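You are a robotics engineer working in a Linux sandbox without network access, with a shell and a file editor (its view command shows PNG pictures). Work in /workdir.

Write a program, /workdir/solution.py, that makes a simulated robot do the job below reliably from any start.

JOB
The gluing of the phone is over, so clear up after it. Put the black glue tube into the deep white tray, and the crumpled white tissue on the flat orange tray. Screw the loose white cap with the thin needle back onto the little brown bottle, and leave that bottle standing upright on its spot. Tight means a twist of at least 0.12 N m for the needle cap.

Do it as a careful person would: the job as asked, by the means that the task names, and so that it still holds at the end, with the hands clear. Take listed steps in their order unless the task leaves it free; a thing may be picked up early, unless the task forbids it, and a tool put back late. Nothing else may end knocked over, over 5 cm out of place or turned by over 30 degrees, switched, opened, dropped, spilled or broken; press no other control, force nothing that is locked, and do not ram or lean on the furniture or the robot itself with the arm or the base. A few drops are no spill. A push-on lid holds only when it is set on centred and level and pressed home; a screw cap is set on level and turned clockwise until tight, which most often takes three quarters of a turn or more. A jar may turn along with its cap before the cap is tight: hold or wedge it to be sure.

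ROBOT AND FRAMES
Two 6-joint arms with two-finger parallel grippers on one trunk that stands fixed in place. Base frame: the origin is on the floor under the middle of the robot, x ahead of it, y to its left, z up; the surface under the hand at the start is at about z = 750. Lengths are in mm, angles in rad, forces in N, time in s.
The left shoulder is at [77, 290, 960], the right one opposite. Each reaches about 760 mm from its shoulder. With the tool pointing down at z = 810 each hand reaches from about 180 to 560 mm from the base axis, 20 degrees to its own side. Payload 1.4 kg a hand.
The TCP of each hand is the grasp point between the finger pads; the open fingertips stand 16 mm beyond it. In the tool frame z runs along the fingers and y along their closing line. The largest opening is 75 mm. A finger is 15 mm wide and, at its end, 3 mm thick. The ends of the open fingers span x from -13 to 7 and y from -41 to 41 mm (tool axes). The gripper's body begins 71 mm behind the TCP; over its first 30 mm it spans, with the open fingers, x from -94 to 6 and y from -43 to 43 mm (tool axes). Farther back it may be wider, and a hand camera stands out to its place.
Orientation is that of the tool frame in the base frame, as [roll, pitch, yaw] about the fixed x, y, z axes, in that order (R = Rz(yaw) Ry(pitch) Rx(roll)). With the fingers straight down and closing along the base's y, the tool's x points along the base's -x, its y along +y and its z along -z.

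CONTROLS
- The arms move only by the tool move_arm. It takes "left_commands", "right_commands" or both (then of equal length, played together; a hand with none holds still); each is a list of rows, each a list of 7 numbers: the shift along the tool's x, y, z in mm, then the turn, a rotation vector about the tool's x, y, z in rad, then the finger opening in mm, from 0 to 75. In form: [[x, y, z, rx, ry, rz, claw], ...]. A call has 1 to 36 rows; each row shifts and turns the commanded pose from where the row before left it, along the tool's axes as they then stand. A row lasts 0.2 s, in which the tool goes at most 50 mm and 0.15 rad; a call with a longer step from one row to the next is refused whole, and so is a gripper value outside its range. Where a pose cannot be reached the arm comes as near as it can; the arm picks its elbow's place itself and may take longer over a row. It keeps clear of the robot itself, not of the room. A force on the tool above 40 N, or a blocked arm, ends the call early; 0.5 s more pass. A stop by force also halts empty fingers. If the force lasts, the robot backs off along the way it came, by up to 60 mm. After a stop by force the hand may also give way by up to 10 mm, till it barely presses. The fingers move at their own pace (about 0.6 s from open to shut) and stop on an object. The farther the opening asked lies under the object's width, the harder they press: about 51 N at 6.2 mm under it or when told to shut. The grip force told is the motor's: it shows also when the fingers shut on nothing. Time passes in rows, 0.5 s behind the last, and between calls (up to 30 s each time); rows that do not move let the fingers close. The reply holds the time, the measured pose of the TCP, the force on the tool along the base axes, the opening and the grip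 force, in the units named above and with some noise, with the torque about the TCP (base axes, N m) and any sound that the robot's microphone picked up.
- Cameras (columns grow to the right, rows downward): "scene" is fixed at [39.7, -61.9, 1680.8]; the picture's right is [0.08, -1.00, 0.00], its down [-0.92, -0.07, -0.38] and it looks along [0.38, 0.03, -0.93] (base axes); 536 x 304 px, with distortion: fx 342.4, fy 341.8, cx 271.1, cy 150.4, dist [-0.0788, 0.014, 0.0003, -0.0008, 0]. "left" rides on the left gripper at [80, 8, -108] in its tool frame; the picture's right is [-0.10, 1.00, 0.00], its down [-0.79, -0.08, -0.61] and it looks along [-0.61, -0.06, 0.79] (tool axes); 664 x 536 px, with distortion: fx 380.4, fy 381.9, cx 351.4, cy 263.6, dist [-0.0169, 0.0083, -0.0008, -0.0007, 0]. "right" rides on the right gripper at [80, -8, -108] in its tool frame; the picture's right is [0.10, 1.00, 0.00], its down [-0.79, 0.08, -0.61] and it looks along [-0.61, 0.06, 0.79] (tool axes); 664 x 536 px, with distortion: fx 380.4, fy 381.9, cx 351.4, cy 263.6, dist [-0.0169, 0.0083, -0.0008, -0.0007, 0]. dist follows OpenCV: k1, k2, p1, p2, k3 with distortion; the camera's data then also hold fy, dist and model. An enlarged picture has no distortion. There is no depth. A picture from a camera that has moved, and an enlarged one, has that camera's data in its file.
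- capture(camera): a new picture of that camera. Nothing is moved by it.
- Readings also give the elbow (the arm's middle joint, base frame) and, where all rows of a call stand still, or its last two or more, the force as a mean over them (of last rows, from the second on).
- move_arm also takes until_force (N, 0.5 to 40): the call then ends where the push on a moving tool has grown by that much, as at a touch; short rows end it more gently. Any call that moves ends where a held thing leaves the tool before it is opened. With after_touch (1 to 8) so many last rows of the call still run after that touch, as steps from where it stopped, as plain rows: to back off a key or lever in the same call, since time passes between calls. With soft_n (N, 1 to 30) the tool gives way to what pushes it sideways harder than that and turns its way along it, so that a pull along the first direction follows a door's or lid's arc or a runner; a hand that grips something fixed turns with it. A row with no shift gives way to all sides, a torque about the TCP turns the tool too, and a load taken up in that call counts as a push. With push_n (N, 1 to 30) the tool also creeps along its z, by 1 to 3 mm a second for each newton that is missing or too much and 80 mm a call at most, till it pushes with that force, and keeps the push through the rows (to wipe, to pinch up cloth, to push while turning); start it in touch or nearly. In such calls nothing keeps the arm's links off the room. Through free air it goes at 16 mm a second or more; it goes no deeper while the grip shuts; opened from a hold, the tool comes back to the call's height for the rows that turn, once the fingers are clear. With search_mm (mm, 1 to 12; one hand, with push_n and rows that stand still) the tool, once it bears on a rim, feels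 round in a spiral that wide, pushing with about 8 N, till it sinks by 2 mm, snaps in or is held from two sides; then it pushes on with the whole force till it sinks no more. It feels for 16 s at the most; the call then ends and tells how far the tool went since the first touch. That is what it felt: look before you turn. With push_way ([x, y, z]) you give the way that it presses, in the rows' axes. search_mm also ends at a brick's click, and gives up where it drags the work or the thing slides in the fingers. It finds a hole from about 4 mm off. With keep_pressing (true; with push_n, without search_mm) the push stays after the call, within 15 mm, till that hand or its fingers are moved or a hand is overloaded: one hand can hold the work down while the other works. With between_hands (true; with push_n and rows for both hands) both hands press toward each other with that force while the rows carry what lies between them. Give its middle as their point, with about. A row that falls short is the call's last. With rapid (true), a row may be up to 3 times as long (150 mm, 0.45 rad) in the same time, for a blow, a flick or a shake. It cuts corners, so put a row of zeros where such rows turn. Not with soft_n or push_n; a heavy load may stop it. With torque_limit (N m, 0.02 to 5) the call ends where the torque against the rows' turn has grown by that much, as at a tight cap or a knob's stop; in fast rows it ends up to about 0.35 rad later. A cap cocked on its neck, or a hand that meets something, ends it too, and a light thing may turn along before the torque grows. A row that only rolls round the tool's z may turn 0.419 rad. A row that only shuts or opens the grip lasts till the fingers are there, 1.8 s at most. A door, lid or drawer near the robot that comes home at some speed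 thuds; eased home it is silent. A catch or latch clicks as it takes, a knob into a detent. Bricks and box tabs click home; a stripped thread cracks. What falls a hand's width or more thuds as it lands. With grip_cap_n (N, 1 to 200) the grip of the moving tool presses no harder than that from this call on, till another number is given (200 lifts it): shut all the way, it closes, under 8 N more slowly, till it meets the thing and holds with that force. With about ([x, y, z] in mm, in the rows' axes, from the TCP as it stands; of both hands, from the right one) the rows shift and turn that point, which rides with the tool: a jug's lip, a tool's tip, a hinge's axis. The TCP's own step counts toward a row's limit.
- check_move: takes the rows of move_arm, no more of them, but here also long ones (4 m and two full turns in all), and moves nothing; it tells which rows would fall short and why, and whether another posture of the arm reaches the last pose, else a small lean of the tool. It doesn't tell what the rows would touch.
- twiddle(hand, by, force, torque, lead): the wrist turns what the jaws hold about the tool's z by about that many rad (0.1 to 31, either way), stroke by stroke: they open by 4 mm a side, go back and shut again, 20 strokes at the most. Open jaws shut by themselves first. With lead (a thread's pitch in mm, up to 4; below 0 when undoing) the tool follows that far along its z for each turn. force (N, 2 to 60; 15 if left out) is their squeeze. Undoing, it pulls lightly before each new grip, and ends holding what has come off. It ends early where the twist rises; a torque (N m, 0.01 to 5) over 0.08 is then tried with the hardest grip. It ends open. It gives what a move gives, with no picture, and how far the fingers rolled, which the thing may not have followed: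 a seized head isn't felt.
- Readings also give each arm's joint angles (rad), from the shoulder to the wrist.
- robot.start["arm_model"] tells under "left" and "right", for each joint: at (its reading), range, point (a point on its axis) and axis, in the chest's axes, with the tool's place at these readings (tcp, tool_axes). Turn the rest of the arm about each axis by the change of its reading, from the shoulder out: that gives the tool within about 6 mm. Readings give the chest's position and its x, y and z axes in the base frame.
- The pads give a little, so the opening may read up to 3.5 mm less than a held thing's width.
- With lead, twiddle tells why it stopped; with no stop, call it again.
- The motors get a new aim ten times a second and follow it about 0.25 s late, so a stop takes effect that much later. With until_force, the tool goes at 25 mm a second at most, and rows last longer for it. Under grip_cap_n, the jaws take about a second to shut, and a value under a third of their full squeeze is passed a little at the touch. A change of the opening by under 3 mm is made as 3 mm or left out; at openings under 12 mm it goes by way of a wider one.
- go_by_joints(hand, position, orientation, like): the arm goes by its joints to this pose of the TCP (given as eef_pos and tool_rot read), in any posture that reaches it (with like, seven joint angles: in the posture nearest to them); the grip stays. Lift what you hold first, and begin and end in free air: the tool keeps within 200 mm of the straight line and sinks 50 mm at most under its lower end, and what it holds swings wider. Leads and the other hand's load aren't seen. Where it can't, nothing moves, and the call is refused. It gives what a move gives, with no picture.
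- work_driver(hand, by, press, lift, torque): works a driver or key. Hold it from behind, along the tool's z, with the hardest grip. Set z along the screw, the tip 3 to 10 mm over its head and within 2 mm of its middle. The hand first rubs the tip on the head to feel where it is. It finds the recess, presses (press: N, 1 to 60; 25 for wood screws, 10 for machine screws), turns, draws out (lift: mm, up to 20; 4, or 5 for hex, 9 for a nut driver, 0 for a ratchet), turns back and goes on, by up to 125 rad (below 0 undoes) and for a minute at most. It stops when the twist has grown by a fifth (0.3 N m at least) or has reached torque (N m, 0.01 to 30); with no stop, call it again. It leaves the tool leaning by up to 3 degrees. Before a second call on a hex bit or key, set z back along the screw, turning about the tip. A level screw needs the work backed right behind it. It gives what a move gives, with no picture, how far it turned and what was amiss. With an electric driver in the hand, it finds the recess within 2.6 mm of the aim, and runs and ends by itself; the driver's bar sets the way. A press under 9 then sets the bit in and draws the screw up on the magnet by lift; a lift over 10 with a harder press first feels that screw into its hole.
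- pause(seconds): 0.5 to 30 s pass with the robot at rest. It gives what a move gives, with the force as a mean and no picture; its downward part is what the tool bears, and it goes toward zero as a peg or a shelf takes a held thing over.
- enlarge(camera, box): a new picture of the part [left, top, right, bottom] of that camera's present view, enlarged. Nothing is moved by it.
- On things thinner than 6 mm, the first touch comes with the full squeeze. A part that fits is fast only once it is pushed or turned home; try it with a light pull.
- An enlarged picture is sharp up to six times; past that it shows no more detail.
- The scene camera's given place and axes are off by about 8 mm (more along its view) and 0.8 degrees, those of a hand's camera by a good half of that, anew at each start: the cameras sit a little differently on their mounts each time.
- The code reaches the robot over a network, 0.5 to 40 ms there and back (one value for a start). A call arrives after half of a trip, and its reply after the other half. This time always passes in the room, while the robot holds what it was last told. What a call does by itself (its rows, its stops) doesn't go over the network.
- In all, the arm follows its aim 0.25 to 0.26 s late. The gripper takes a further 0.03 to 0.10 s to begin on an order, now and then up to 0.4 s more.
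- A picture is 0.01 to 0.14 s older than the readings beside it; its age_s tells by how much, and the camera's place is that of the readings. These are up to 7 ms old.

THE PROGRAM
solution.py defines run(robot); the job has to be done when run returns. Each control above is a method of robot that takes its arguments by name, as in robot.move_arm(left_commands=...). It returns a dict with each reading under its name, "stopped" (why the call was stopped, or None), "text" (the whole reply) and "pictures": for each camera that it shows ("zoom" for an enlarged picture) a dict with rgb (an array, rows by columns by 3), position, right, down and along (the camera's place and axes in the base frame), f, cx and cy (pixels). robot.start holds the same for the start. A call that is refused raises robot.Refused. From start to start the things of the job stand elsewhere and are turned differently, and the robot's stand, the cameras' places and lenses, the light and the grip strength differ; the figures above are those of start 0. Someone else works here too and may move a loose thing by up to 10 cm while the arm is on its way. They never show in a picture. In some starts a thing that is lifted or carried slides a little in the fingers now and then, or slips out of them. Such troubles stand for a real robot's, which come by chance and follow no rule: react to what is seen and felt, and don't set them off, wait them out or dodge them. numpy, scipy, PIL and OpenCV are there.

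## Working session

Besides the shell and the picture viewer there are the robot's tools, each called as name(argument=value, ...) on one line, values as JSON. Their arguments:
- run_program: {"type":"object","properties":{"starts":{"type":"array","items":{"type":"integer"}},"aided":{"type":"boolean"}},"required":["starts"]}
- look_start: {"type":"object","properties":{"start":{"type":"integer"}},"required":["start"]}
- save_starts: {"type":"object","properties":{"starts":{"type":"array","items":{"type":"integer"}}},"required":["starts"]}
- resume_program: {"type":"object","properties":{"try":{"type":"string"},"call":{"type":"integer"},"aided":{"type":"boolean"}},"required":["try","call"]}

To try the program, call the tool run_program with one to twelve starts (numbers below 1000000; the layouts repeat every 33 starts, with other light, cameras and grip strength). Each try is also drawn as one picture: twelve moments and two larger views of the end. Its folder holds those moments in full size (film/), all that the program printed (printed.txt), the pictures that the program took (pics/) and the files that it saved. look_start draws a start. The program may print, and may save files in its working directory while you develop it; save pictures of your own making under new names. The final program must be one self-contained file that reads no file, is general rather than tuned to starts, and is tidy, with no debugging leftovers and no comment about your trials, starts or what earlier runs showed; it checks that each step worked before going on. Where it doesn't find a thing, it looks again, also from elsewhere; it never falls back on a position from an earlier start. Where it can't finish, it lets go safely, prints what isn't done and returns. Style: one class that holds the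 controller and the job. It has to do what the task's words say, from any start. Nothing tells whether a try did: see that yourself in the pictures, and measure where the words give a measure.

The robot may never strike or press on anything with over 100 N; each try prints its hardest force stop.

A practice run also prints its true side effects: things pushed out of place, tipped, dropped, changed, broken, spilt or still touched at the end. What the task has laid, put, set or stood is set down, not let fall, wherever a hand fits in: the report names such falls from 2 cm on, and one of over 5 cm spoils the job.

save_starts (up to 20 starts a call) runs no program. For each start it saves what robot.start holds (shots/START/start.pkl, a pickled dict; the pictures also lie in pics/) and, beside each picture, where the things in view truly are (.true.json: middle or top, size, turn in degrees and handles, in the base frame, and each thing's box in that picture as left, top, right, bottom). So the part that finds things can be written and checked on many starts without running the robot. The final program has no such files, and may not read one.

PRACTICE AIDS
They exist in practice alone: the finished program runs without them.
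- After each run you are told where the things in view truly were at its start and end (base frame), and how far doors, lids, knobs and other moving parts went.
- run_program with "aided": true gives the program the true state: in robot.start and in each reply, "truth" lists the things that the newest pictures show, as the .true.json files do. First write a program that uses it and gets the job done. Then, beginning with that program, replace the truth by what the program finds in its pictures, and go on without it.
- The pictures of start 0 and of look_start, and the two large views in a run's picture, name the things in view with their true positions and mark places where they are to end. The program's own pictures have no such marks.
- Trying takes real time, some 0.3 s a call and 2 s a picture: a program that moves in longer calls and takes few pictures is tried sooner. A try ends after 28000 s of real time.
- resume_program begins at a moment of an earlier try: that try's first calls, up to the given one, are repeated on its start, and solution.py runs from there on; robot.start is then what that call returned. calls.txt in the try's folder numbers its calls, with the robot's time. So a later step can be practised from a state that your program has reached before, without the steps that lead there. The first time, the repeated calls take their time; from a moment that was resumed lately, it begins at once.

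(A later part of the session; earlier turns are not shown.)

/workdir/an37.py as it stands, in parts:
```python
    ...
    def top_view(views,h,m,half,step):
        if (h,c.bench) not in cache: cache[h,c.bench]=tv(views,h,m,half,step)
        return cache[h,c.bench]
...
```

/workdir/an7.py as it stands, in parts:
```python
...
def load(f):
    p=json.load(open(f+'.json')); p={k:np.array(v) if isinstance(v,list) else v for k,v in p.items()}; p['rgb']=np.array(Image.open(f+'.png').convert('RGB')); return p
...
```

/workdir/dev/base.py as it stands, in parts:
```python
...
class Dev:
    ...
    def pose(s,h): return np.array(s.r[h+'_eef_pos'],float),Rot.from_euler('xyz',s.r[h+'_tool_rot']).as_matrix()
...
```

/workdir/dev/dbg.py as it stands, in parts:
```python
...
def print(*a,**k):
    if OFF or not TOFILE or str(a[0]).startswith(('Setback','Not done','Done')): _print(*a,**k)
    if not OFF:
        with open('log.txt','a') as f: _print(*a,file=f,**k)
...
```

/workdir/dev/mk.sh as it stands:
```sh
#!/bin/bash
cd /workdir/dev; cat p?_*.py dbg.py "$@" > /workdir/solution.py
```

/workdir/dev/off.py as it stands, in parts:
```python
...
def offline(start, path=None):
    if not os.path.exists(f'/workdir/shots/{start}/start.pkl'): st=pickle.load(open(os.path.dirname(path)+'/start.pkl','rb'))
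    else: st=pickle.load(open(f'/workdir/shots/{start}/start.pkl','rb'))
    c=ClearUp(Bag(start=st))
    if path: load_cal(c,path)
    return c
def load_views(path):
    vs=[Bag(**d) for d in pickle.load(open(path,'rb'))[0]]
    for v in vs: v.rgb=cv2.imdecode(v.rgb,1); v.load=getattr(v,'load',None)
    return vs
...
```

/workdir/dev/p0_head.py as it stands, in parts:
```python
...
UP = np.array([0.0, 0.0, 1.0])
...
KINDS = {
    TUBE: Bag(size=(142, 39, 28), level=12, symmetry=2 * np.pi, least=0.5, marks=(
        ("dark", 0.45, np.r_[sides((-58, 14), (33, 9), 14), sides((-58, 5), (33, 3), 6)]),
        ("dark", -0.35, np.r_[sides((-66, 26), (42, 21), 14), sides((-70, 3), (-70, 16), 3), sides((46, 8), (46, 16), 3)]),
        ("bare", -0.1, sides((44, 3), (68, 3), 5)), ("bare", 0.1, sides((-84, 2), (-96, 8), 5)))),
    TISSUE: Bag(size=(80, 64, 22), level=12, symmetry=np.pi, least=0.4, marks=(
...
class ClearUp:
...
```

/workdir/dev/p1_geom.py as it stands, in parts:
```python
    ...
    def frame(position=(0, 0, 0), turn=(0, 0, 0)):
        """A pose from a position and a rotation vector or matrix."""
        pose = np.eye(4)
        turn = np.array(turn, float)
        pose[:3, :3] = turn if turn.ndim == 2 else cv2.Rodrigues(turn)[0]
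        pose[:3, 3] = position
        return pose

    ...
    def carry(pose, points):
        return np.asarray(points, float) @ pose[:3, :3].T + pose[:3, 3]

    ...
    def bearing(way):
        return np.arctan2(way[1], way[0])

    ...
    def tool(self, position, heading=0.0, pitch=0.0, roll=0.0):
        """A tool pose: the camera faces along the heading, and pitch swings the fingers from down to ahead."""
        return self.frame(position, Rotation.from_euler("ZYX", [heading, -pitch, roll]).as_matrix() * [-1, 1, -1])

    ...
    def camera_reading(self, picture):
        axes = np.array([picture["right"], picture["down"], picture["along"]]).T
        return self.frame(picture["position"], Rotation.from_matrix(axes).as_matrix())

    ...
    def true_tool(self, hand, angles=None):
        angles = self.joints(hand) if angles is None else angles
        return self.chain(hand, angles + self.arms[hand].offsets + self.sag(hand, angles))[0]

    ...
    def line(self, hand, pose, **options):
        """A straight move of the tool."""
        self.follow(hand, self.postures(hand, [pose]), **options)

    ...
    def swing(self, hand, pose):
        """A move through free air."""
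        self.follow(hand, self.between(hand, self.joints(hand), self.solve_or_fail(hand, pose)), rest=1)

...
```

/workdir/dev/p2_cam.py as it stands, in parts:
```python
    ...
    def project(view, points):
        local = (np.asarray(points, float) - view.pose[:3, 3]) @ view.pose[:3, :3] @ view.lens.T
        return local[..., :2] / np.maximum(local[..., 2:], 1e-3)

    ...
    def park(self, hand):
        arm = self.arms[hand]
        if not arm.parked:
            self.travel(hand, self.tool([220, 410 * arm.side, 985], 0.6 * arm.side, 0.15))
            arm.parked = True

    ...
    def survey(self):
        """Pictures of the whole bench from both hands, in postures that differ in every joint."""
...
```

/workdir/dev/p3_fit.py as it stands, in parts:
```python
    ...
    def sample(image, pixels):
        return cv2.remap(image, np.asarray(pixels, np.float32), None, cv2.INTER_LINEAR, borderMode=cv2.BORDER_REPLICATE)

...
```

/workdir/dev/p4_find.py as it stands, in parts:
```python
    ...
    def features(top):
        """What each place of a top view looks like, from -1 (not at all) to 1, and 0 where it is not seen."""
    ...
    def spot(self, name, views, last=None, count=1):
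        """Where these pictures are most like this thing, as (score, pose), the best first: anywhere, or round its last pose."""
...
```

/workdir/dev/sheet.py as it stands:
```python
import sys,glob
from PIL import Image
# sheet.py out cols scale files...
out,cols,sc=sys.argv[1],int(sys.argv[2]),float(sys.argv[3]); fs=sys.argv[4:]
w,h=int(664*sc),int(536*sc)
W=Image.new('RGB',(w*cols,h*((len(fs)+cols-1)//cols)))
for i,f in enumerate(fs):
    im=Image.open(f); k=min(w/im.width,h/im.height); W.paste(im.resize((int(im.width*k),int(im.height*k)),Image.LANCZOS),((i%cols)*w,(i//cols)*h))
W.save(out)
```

View /workdir/s.png

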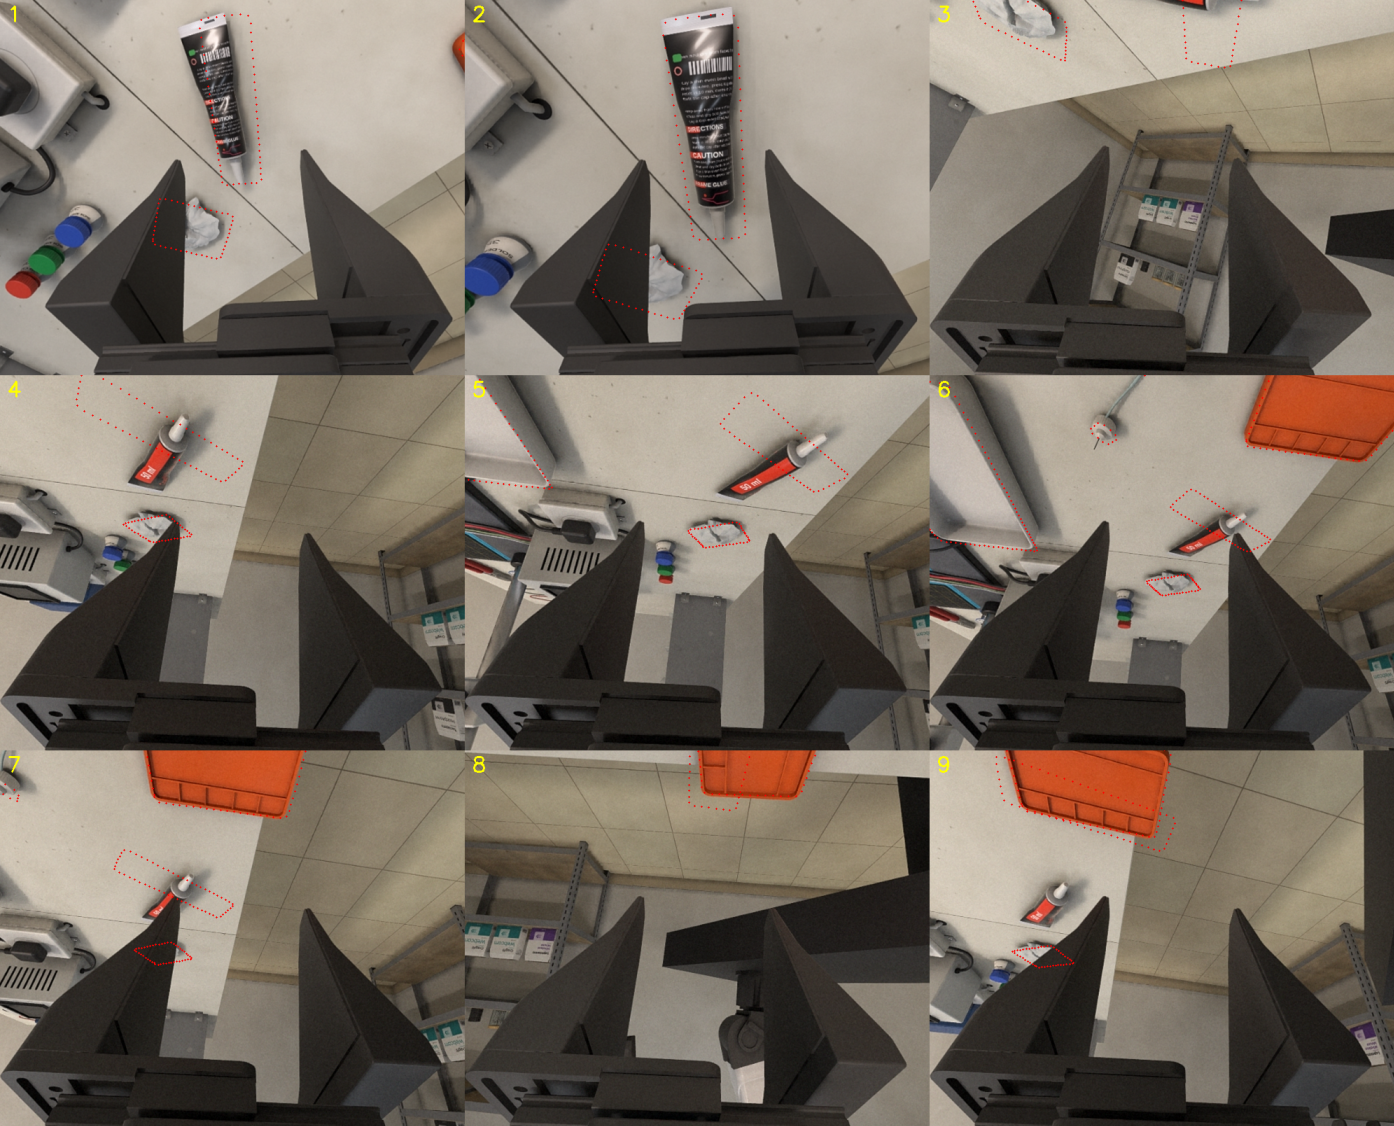

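```bash
cd /workdir && cat > an39.py <<'E'
exec(open('/workdir/dev/off.py').read())
run=sys.argv[1]; name=NAMES[int(sys.argv[2])]; s=int(run.split('start')[1]); c=offline(s,f'runs/{run}/survey.pkl'); fs=[f'runs/{run}/look{int(n):02d}.pkl' for n in sys.argv[4:]]
vs=[load_views(f)[0] for f in fs]; _,_,c.bench,c.things=pickle.load(open(fs[0],'rb'))[:4]; last=c.things[name]
for sc,p in c.spot(name,vs,last,4): print(round(sc,2),p[:2,3],np.degrees(c.bearing(p[:3,0])).round())
top=c.top_view(vs,KINDS[name].level,last[:2,3],np.array([210,210]),1.5)
im=np.clip(np.exp(top.tones)*200,0,255).astype(np.uint8)*top.seen[...,None]
ft=c.features(top)
cv2.imwrite('s.png',np.hstack([im[...,::-1]]+[np.dstack([(ft[k]*127+128).astype(np.uint8)]*3) for k in sys.argv[3].split(',')]))
E
python an39.py 043_start23 0 dark,bare,orange 4 5 6 7
```

```text
0.61 [352.61 117.08] 131.0
0.61 [514.06 191.09] 15.0
0.63 [499.68 188.66] -166.0
0.5 [366.73 102.19] 128.0
```

View /workdir/s.png

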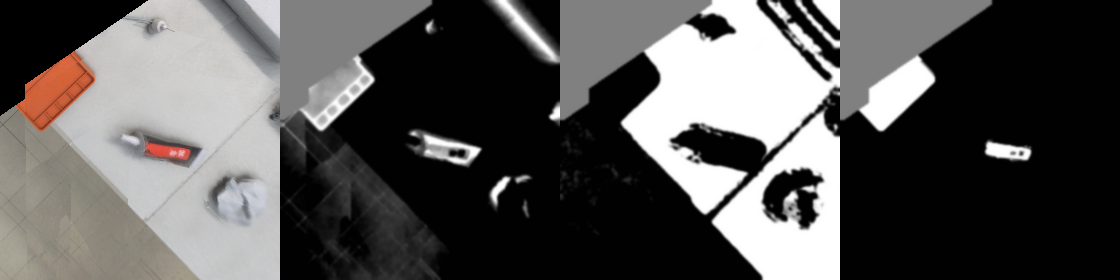

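```bash
cd /workdir && grep -v -E "^\S+ [0-9]+ (held|bottle|capped|loose)|over" runs/043_start3/log.txt | cut -c1-150 | head -26;  cat runs/043_start22/log.txt | cut -c1-170
```

```text
60.4 bench 744.5 {'glue tube': '(574,154,0|99)', 'tissue': '(619,281,0|-2)', 'white tray': '(648,-21,0|43)', 'orange tray': '(429,205,0|67)', 'bottle'
60.4 pick left (573,156,18|h-261 p0 r0)
88.6 see glue tube 0.86 (583,154,0|104) d [ 9. -0.]
90.6 see glue tube 0.84 (582,156,0|104) d [-1.  2.]
105.4 grip (581,158,21|h-256 p-0 r0) 29.9 27.4 [7.7, -2.3, -0.1]
106.7 put None
106.7 relay 9.6 (471,91,18|h44 p0 r0)
121.5 touch (470,90,17|h43 p-0 r0) 29.9 26.2 [4.3, -1.3, -0.9]
127.4 see glue tube 0.84 (470,88,0|46) d [ 1. -0.]
127.4 pick right (468,86,19|h46 p38 r0)
151.1 see glue tube 0.79 (460,77,0|49) d [-10. -11.]
154.2 see glue tube 0.79 (466,84,0|49) d [6. 6.]
164.6 grip (464,81,18|h49 p38 r0) 30.2 28.4 [2.4, 2.5, 0.3]
165.8 put 5.6 (635,-33,22|h27 p38 r0)
168.7 see white tray 0.50 (538,39,0|46) d [-110.   61.]
178.5 see white tray 0.78 (647,-23,0|43) d [-1. -2.]
186.3 touch (636,-34,19|h27 p39 r0) 30.2 27.3 [-3.9, -1.5, 0.4]
192.3 see glue tube 0.76 (653,-26,0|26) d [14.  7.]
192.3 see white tray 0.68 (642,-26,0|41) d [-6. -3.]
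192.3 pick left (618,281,19|h13 p20 r0)
202.9 see tissue 0.68 (622,284,0|-0) d [3. 3.]
204.8 see tissue 0.67 (621,284,0|-2) d [-1. -0.]
216.0 grip (620,283,22|h13 p20 r-0) 24.8 3.9 [7.1, -1.3, 0.9]
217.2 put 9.7 (428,204,19|h52 p20 r0)
220.7 see orange tray 0.72 (430,205,0|68) d [ 1. -0.]
227.0 touch (433,201,28|h53 p20 r-1) 25.2 4.1 [-1.8, -0.6, 1.2]
60.8 bench 743.6 {'glue tube': '(572,131,0|96)', 'tissue': '(618,258,0|10)', 'white tray': '(658,-70,0|45)', 'orange tray': '(309,65,0|76)', 'bottle': '(441,-73,0|0)', 'n
60.8 pick left (571,135,18|h-264 p-10 r-0)
88.9 see glue tube 0.89 (581,134,0|104) d [10.  2.]
91.0 see glue tube 0.79 (581,135,0|103) d [0. 1.]
101.1 grip (579,139,16|h-257 p-10 r0) 29.5 25.5 [4.3, -0.4, 1.0]
102.4 put None
102.4 relay 10.4 (527,118,18|h-138 p-10 r0)
117.5 touch (529,116,16|h-139 p-10 r0) 29.5 25.4 [-0.5, 1.1, -1.1]
123.1 see glue tube 0.80 (532,118,0|-137) d [1. 0.]
123.1 pick right (530,116,19|h43 p38 r0)
140.8 see glue tube 0.62 (523,116,0|-140) d [-9. -3.]
142.7 see glue tube 0.56 (526,118,0|-142) d [3. 3.]
154.8 grip (524,117,17|h38 p38 r0) 30.1 24.3 [-3.1, -2.3, 1.3]
156.2 put 6.4 (645,-81,22|h21 p38 r0)
Setback: the right arm fell short
159.2 put 6.4 (645,-81,22|h21 p38 r0)
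168.8 see white tray 0.76 (656,-79,0|44) d [-2. -9.]
176.6 touch (647,-89,19|h20 p39 r0) 30.0 25.3 [-3.1, -0.6, 0.1]
181.9 see glue tube 0.67 (643,-82,0|-169) d [-7.  6.]
181.9 see white tray 0.59 (655,-74,0|43) d [-1.  4.]
181.9 pick left (617,258,19|h10 p20 r-0)
192.1 see tissue 0.71 (622,264,0|7) d [4. 6.]
193.9 see tissue 0.66 (621,262,0|-1) d [-1. -2.]
209.3 grip (623,262,17|h-1 p21 r0) 24.8 3.0 [-4.0, 0.4, 0.2]
Setback: the tissue has slipped out
216.3 pick left (619,261,19|h14 p30 r0)
218.6 see tissue 0.67 (614,256,0|-1) d [-7. -6.]
220.5 see tissue 0.54 (615,252,0|-4) d [ 1. -4.]
230.4 grip (612,253,13|h11 p30 r0) 25.5 4.1 [2.9, -1.1, -0.8]
231.7 put 10.6 (311,67,19|h-134 p30 r-0)
238.3 see orange tray 0.85 (308,61,0|77) d [-1. -4.]
245.0 touch (307,64,29|h-133 p30 r-0) 25.3 3.4 [0.5, 0.4, -0.4]
251.7 see tissue 0.72 (283,47,0|-150) d [-23. -15.]
262.1 see tissue 0.59 (295,51,0|-149) d [-12. -11.]
262.1 see orange tray 0.70 (310,66,0|76) d [2. 5.]
262.1 pick right (489,-7,21|h6 p12 r-0)
272.1 1 loose (491,-7,-0|6) 0.84 2.17
273.7 2 loose (490,-5,-0|6) 0.89 2.22
275.0 3 loose (490,-6,-1|6) 0.87 2.14
280.2 4 loose (490,-6,1|6) 0.81 2.2
286.2 aim [-4.39 -2.73 -3.8 ] 1.57
288.6 grip (498,-3,28|h6 p14 r1) 0.0 48.3 [-3.2, -2.1, 0.5]
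Setback: the fingers missed the cap
293.1 pick right (489,-6,20|h6 p17 r0)
295.1 5 loose (486,-5,0|16) 0.81 2.1
297.0 6 loose (485,-5,-1|7) 0.86 2.21
298.2 7 loose (485,-5,-1|8) 0.82 2.23
303.2 8 loose (485,-5,1|7) 0.81 2.19
308.6 aim [-1.46 -1.43  0.88] 1.46
310.8 grip (486,-4,19|h7 p17 r1) 17.4 50.7 [-0.2, 0.0, 0.4]
311.9 9 held [-0.64  0.01 -0.77  6.3   0.2  15.33] 0.84 2.17
321.7 10 held [-0.62  0.01 -0.78  6.44  0.19 15.05] 0.87 1.86
321.7 11 bottle [440.3  -72.16 741.54] 0.9 1.29
321.7 over [-2.13 -1.67 39.72] 0.91
327.3 12 held [-0.65  0.01 -0.76  6.7   0.23 14.79] 0.77 2.28
327.3 13 bottle [440.01 -71.26 741.83] 0.92 1.67
327.3 over [ 0.01 -1.63 18.21] 2.2
332.5 14 held [-0.65  0.01 -0.76  6.8   0.21 14.61] 0.81 2.34
332.5 15 bottle [440.11 -71.1  742.78] 1.0 1.44
332.5 over [-2.49 -1.54  5.54] 0.82
337.7 16 held [-0.61  0.01 -0.79  5.93  0.19 15.62] 0.88 2.3
337.7 17 bottle [440.14 -71.59 742.12] 0.99 1.51
337.7 over [1.7  2.27 3.02] 3.42
343.1 18 held [-0.61  0.01 -0.79  6.02  0.25 15.53] 0.84 2.32
343.1 19 bottle [438.59 -71.67 742.78] 0.99 1.62
343.1 over [-0.62 -0.96  2.2 ] 0.5
348.4 20 held [-0.61  0.01 -0.79  5.85  0.26 15.79] 0.83 2.27
348.4 21 bottle [438.81 -71.45 742.65] 0.99 1.58
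348.4 over [-0.2   0.12  2.09] 0.3
349.9 22 held [-0.66  0.01 -0.75  7.44  0.27 13.66] 0.76 2.27
349.9 23 bottle [438.71 -71.61 741.55] 1.0 1.47
349.9 over [ 3.27 -1.54  0.76] 3.43
353.5 24 held [-0.61  0.01 -0.79  5.91  0.24 15.68] 0.9 2.31
353.5 25 bottle [438.87 -71.73 742.07] 0.99 1.56
353.5 over [-1.51  2.33  0.85] 3.59
358.5 26 held [-0.61  0.01 -0.79  6.02  0.2  15.52] 0.84 2.31
358.5 27 bottle [438.89 -72.81 742.72] 1.0 1.55
358.5 over [-0.3   0.66  0.6 ] 0.15
364.5 28 held [-0.61  0.01 -0.79  5.72  0.24 15.93] 0.85 2.34
364.5 29 bottle [438.45 -72.56 741.99] 1.0 1.59
364.5 over [1.14 0.69 2.3 ] 0.57
367.5 30 held [-0.61  0.01 -0.79  5.82  0.25 15.88] 0.78 2.31
367.5 31 bottle [438.41 -72.4  742.1 ] 1.0 1.6
367.5 over [ 0.64 -0.12  2.32] 0.74
368.8 32 held [-0.61  0.01 -0.79  5.88  0.24 15.74] 0.83 2.28
368.8 33 bottle [438.61 -72.32 741.67] 1.0 1.51
368.8 over [2.05 0.43 0.04] 0.7
375.2 34 held [-0.61  0.01 -0.8   5.87  0.21 15.64] 0.82 2.32
375.2 35 bottle [438.52 -72.6  742.06] 0.99 1.62
375.2 over [-0.35 -0.25  2.58] 0.14
376.5 36 held [-0.61  0.   -0.79  5.81  0.27 15.79] 0.84 2.31
376.5 37 bottle [438.68 -70.93 742.13] 1.0 1.65
376.5 over [ 0.09 -0.24 -2.85] 0.19
387.1 stroke -189.42940499761752
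     needle bottle [449.0, -68.0, 774.0] -13.0 2 [750.0, 799.0]
     needle cap [439.0, -50.0, 799.0] -30.0 2 [773.0, 824.0]
399.6 38 bottle [439.58 -74.16 741.45] 0.93 1.38
399.6 39 capped [-2.98  2.69 43.95] 0.36 2.02 [ 0.02 -0.05 -1.    2.3   2.96 64.58]
Setback: the cap is not seen on the bottle
485.6 40 bottle [439.69 -74.28 742.15] 0.99 1.37
485.6 41 capped [-2.89  3.36 43.71] 0.31 2.06 [-0.04 -0.04 -1.   -0.7  -1.26 58.68]
Setback: the cap is not seen on the bottle
574.0 42 bottle [440.08 -75.18 741.79] 0.99 1.4
574.0 43 capped [-2.94  2.59 43.97] 0.27 1.99 [-0.05 -0.04 -1.    2.49  4.09 66.25]
Setback: the cap is not seen on the bottle
661.9 44 bottle [439.63 -74.36 741.75] 0.89 1.38
661.9 45 capped [ 0.25 -0.33 45.13] 0.83 1.92 [ 0.01 -0.03 -1.    6.34 -0.49 60.99]
663.5 46 bottle [439.47 -74.3  741.95] 1.0 1.42
663.5 47 capped [ 0.08 -0.11 44.79] 0.8 2.1 [ 0.01 -0.02 -1.   -2.12  1.13 30.15]
664.7 48 bottle [439.39 -74.31 742.38] 1.0 1.44
664.7 49 capped [-0.02 -0.   44.56] 0.85 2.3 [ 0.01 -0.01 -1.   -1.91 -1.98 17.99]
669.3 grip (440,-73,59|h-230 p1 r-0) 17.2 50.7 [-1.3, -2.8, 1.7]
669.3 50 bottle [439.02 -74.18 742.38] 1.0 1.34
669.3 51 capped [ 0.01 -0.01 44.48] 0.91 2.09 [-0.01 -0.02 -1.    1.19  0.38 16.23]
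681.6 stroke -217.0293303172022
     needle bottle [441.0, -76.0, 774.0] -76.0 1 [749.0, 799.0]
     needle cap [438.0, -96.0, 798.0] 113.0 1 [773.0, 824.0]
682.4 52 bottle [428.4  -78.48 743.75] 0.65 1.28
682.4 53 capped [ 0.52 -0.49 42.13] 0.9 2.27 [-0.01 -0.02 -1.    1.24  0.38 16.21]
684.0 54 capped [ 0.01  0.   43.21] 0.86 2.25 [-0.01 -0.02 -1.    1.19  0.38 16.31]
697.1 55 capped [-0.06 -0.03 43.21] 0.92 2.14 [-0.01 -0.02 -1.    1.2   0.39 16.29]
705.2 56 capped [-0.03  0.   43.16] 0.93 2.15 [-0.01 -0.01 -1.    1.15  0.37 16.36]
710.7 grip (409,-108,177|h-50 p90 r0) 30.1 41.4 [-2.5, 1.5, 2.2]
717.3 twist 0.325 [0.01, -0.13, 0.37] [-0.04, 0.02, -0.28]
     needle bottle [415.0, -107.0, 939.0] 74.0 2 [914.0, 964.0]
     needle cap [433.0, -98.0, 963.0] -122.0 2 [937.0, 988.0]
730.4 57 capped [-0.07 -0.09 43.01] 0.93 2.17 [-0.01 -0.01 -1.    1.17  0.36 16.31]
736.8 touch (437,-75,59|h69 p-1 r-0) 17.2 51.0 [1.2, 0.4, -0.6]
740.7 58 bottle [436.29 -75.6  742.2 ] 0.93 1.38
740.7 59 capped [-0.19 -0.39 43.75] 0.84 2.11 [-0.01 -0.03 -1.    3.41  2.3  63.96]
Done.
```

```bash
cd /workdir && for s in 3 5 15 27; do grep -E "pick|held|over|stroke|twist|Setback" runs/043_start$s/log.txt | awk '/held/{n++; if(n>1) next} /over/{o++; next} {print} END{print "overs",o}' | tail -7 | cut -c1-130; done; python dev/sheet.py s.png 3 0.7 runs/043_start22/f039_capped.png runs/043_start22/f041_capped.png runs/043_start22/f045_capped.png runs/043_start22/f022_held.png runs/043_start23/f045_held.png runs/043_start23/f048_bottle.png
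```

```text
261.6 5 held [-0.61  0.01 -0.79  5.11  0.23 18.4 ] 0.8 2.16
328.9 stroke -74.55227064946017
354.9 stroke -148.7609583153113
386.5 stroke -176.25544630574166
429.5 twist 0.235 [-0.12, -0.19, 0.29] [-0.02, 0.11, -0.18]
443.8 twist 0.33 [-0.03, -0.13, 0.38] [-0.09, 0.04, -0.28]
overs 15
750.2 pick right (504,14,21|h9 p17 r0)
775.9 5 held [-0.63  0.   -0.78  6.13  0.3  18.95] 0.82 2.17
830.1 stroke -183.34362699429354
860.8 stroke -216.24070993082918
894.9 twist 0.275 [-0.03, -0.04, 0.31] [-0.17, 0.04, -0.24]
938.9 stroke -148.56410428001803
overs 8
120.7 pick right (328,88,18|h-193 p0 r0)
170.4 pick left (244,245,18|h48 p0 r0)
231.2 pick right (345,-39,20|h57 p-13 r0)
289.4 stroke -228.79415513907313
318.6 stroke -199.39874463841124
355.6 twist 0.275 [-0.06, -0.08, 0.32] [0.06, 0.07, -0.23]
overs 5
184.9 pick right (350,-46,20|h57 p-13 r0)
210.8 5 held [-0.1  -0.01 -0.99  0.7   0.37 20.46] 0.76 1.83
254.4 stroke -223.0275197920488
286.4 stroke -204.91419874277432
328.5 twist 0.155 [-0.09, -0.09, 0.2] [-0.14, 0.03, -0.08]
343.4 twist 0.27 [0.02, 0.06, 0.31] [-0.09, -0.03, -0.23]
overs 8
```

View /workdir/s.png

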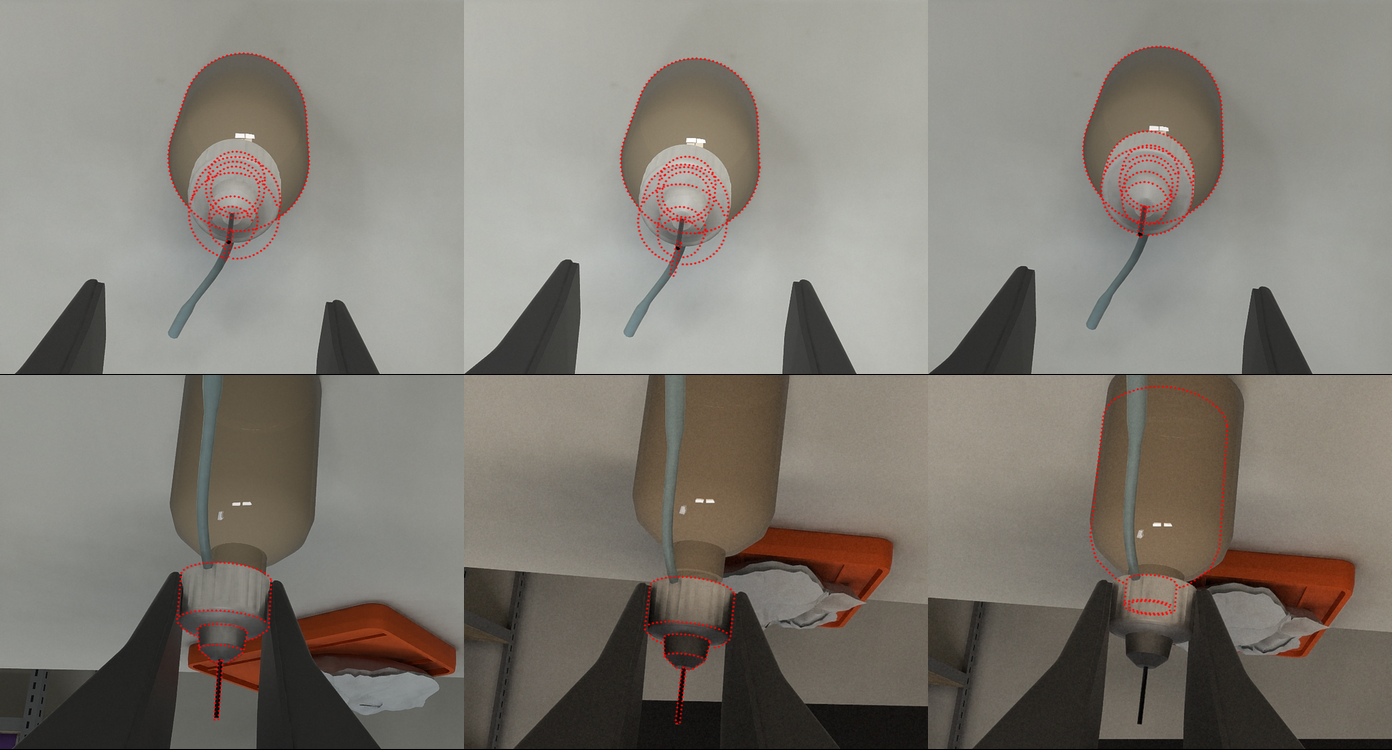

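```bash
cd /workdir && cat > dev/e20.py <<'E'

TOFILE=False
def run(robot):
    c=ClearUp(robot); h='right'; c.park('left'); out=[]
    c.arms[h].opening=44
    for k,roll in enumerate((0,1.4,-1.4)):
        p=c.tool([430,-120,1080],0.4,np.pi/2+0.25)@c.frame(turn=UP*roll)
        c.swing(h,p); c.line(h,p,pace=.3,rest=2)
        s=robot.start['pictures']['scene']; v=Bag(lens=np.array([[s['f'],0,s['cx']],[0,s['fy'],s['cy']],[0,0,1]]),pose=c.camera_reading(s))
        u=c.project(v,c.carry(c.true_tool(h),[-10,0,-60])); box=np.r_[u-[123,70],u+[123,70]].astype(int).tolist()
        z=robot.enlarge(camera='scene',box=box)['pictures']['zoom']
        out.append((z,c.true_tool(h)))
    pickle.dump(out,open('g.pkl','wb'))
E
dev/mk.sh e20.py
```

```text
(no output)
```

run_program(starts=[2], aided=true)

```text
start 2: the program ran to its end; ended at 21 s after 10 calls; force stops 0; side effects: none; picture: runs/044_start2/film.png
truly, at the start (base frame, mm): black glue tube middle [321.0, 66.0, 760.0], turned -154.0 degrees; white tray top [521.0, -17.0, 753.0], turned 90.0 degrees; crumpled tissue middle [262.0, 190.0, 758.0]; silicone parts tray middle [246.0, -201.0, 755.0], turned -117.0 degrees; needle bottle middle [398.0, -204.0, 774.0], turned -90.0 degrees; lid middle [340.0, 390.0, 782.0], turned 90.0 degrees; lid middle [538.0, -223.0, 860.0], turned -90.0 degrees; lid middle [340.0, 330.0, 782.0], turned 90.0 degrees; tip cleaner jar middle [340.0, 390.0, 767.0], turned 90.0 degrees; solder mask jar middle [340.0, 330.0, 767.0], turned 90.0 degrees; needle cap middle [345.0, -113.0, 763.0], turned 93.0 degrees; lid middle [340.0, 270.0, 782.0], turned 90.0 degrees; lid middle [552.0, -164.0, 831.0], turned -90.0 degrees; alcohol pad tin middle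 [455.0, -305.0, 757.0], turned 90.0 degrees; alcohol bottle middle [538.0, -223.0, 806.0], turned -90.0 degrees; solder station plug middle [470.0, 455.0, 783.0], turned 90.0 degrees
truly, at the end (base frame, mm): black glue tube middle [321.0, 66.0, 760.0], turned -154.0 degrees; white tray top [521.0, -17.0, 753.0], turned 90.0 degrees; crumpled tissue middle [262.0, 190.0, 758.0]; silicone parts tray middle [246.0, -201.0, 755.0], turned -117.0 degrees; lid middle [340.0, 390.0, 782.0], turned 90.0 degrees; lid middle [340.0, 330.0, 782.0], turned 90.0 degrees; tip cleaner jar middle [340.0, 390.0, 767.0], turned 90.0 degrees; lid middle [538.0, -223.0, 860.0], turned -90.0 degrees; solder mask jar middle [340.0, 330.0, 767.0], turned 90.0 degrees; lid middle [340.0, 270.0, 782.0], turned 90.0 degrees; lid middle [552.0, -164.0, 831.0], turned -90.0 degrees; solder paste jar middle [340.0, 270.0, 767.0], turned 90.0 degrees; middle left parts cabinet drawer middle [245.0, 698.0, 885.0], slid to 0.0 (shut 0.0, open 125.0); alcohol bottle middle [538.0, -223.0, 806.0], turned -90.0 degrees; flux bottle middle [552.0, -164.0, 791.0], turned -90.0 degrees; solder station plug middle [470.0, 455.0, 783.0], turned 90.0 degrees
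truly, parts that move: middle left parts cabinet drawer slides from 0 (shut) to 125 (open) mm: 0 at the start, 0 to 0 on the way, 0 at the end
```

```bash
cd /workdir && cat > an40.py <<'E'
exec(open('/workdir/dev/off.py').read())
c=offline(2); ims=[]
for (z,T),k in zip(pickle.load(open('runs/044_start2/g.pkl','rb')),range(3)):
    v=Bag(lens=np.array([[z['f'],0,z['cx']],[0,z['f'],z['cy']],[0,0,1]]),pose=c.camera_reading(z))
    a,b=np.meshgrid(np.arange(-130,130,.5),np.arange(40,-200,-.5)[::-1])
    eye=c.carry(np.linalg.inv(T),v.pose[:3,3]); print(eye,z['rgb'].shape)
    P=np.stack([0*a,a,b],-1) if k==0 else np.stack([a,0*a+25*np.sign(eye[1]),b],-1)
    im=c.sample(np.ascontiguousarray(z['rgb']),c.project(v,c.carry(T,P)))
    im=(255*(im/255.)**.55).astype(np.uint8)
    for g in range(-120,130,20): im[::4,(g+130)*2]=(255,0,0) if g else (0,255,0)
    for g in range(-180,40,20): im[(g+200)*2,::4]=(255,0,0) if g else (0,255,0)
    ims.append(im[...,::-1])
cv2.imwrite('s.png',np.hstack(ims))
E
python an40.py
```

```text
[-689.68  336.96    0.22] (306, 536, 3)
[215.6  737.38  -3.37] (306, 536, 3)
[-450.39 -626.18  -13.77] (306, 536, 3)
```

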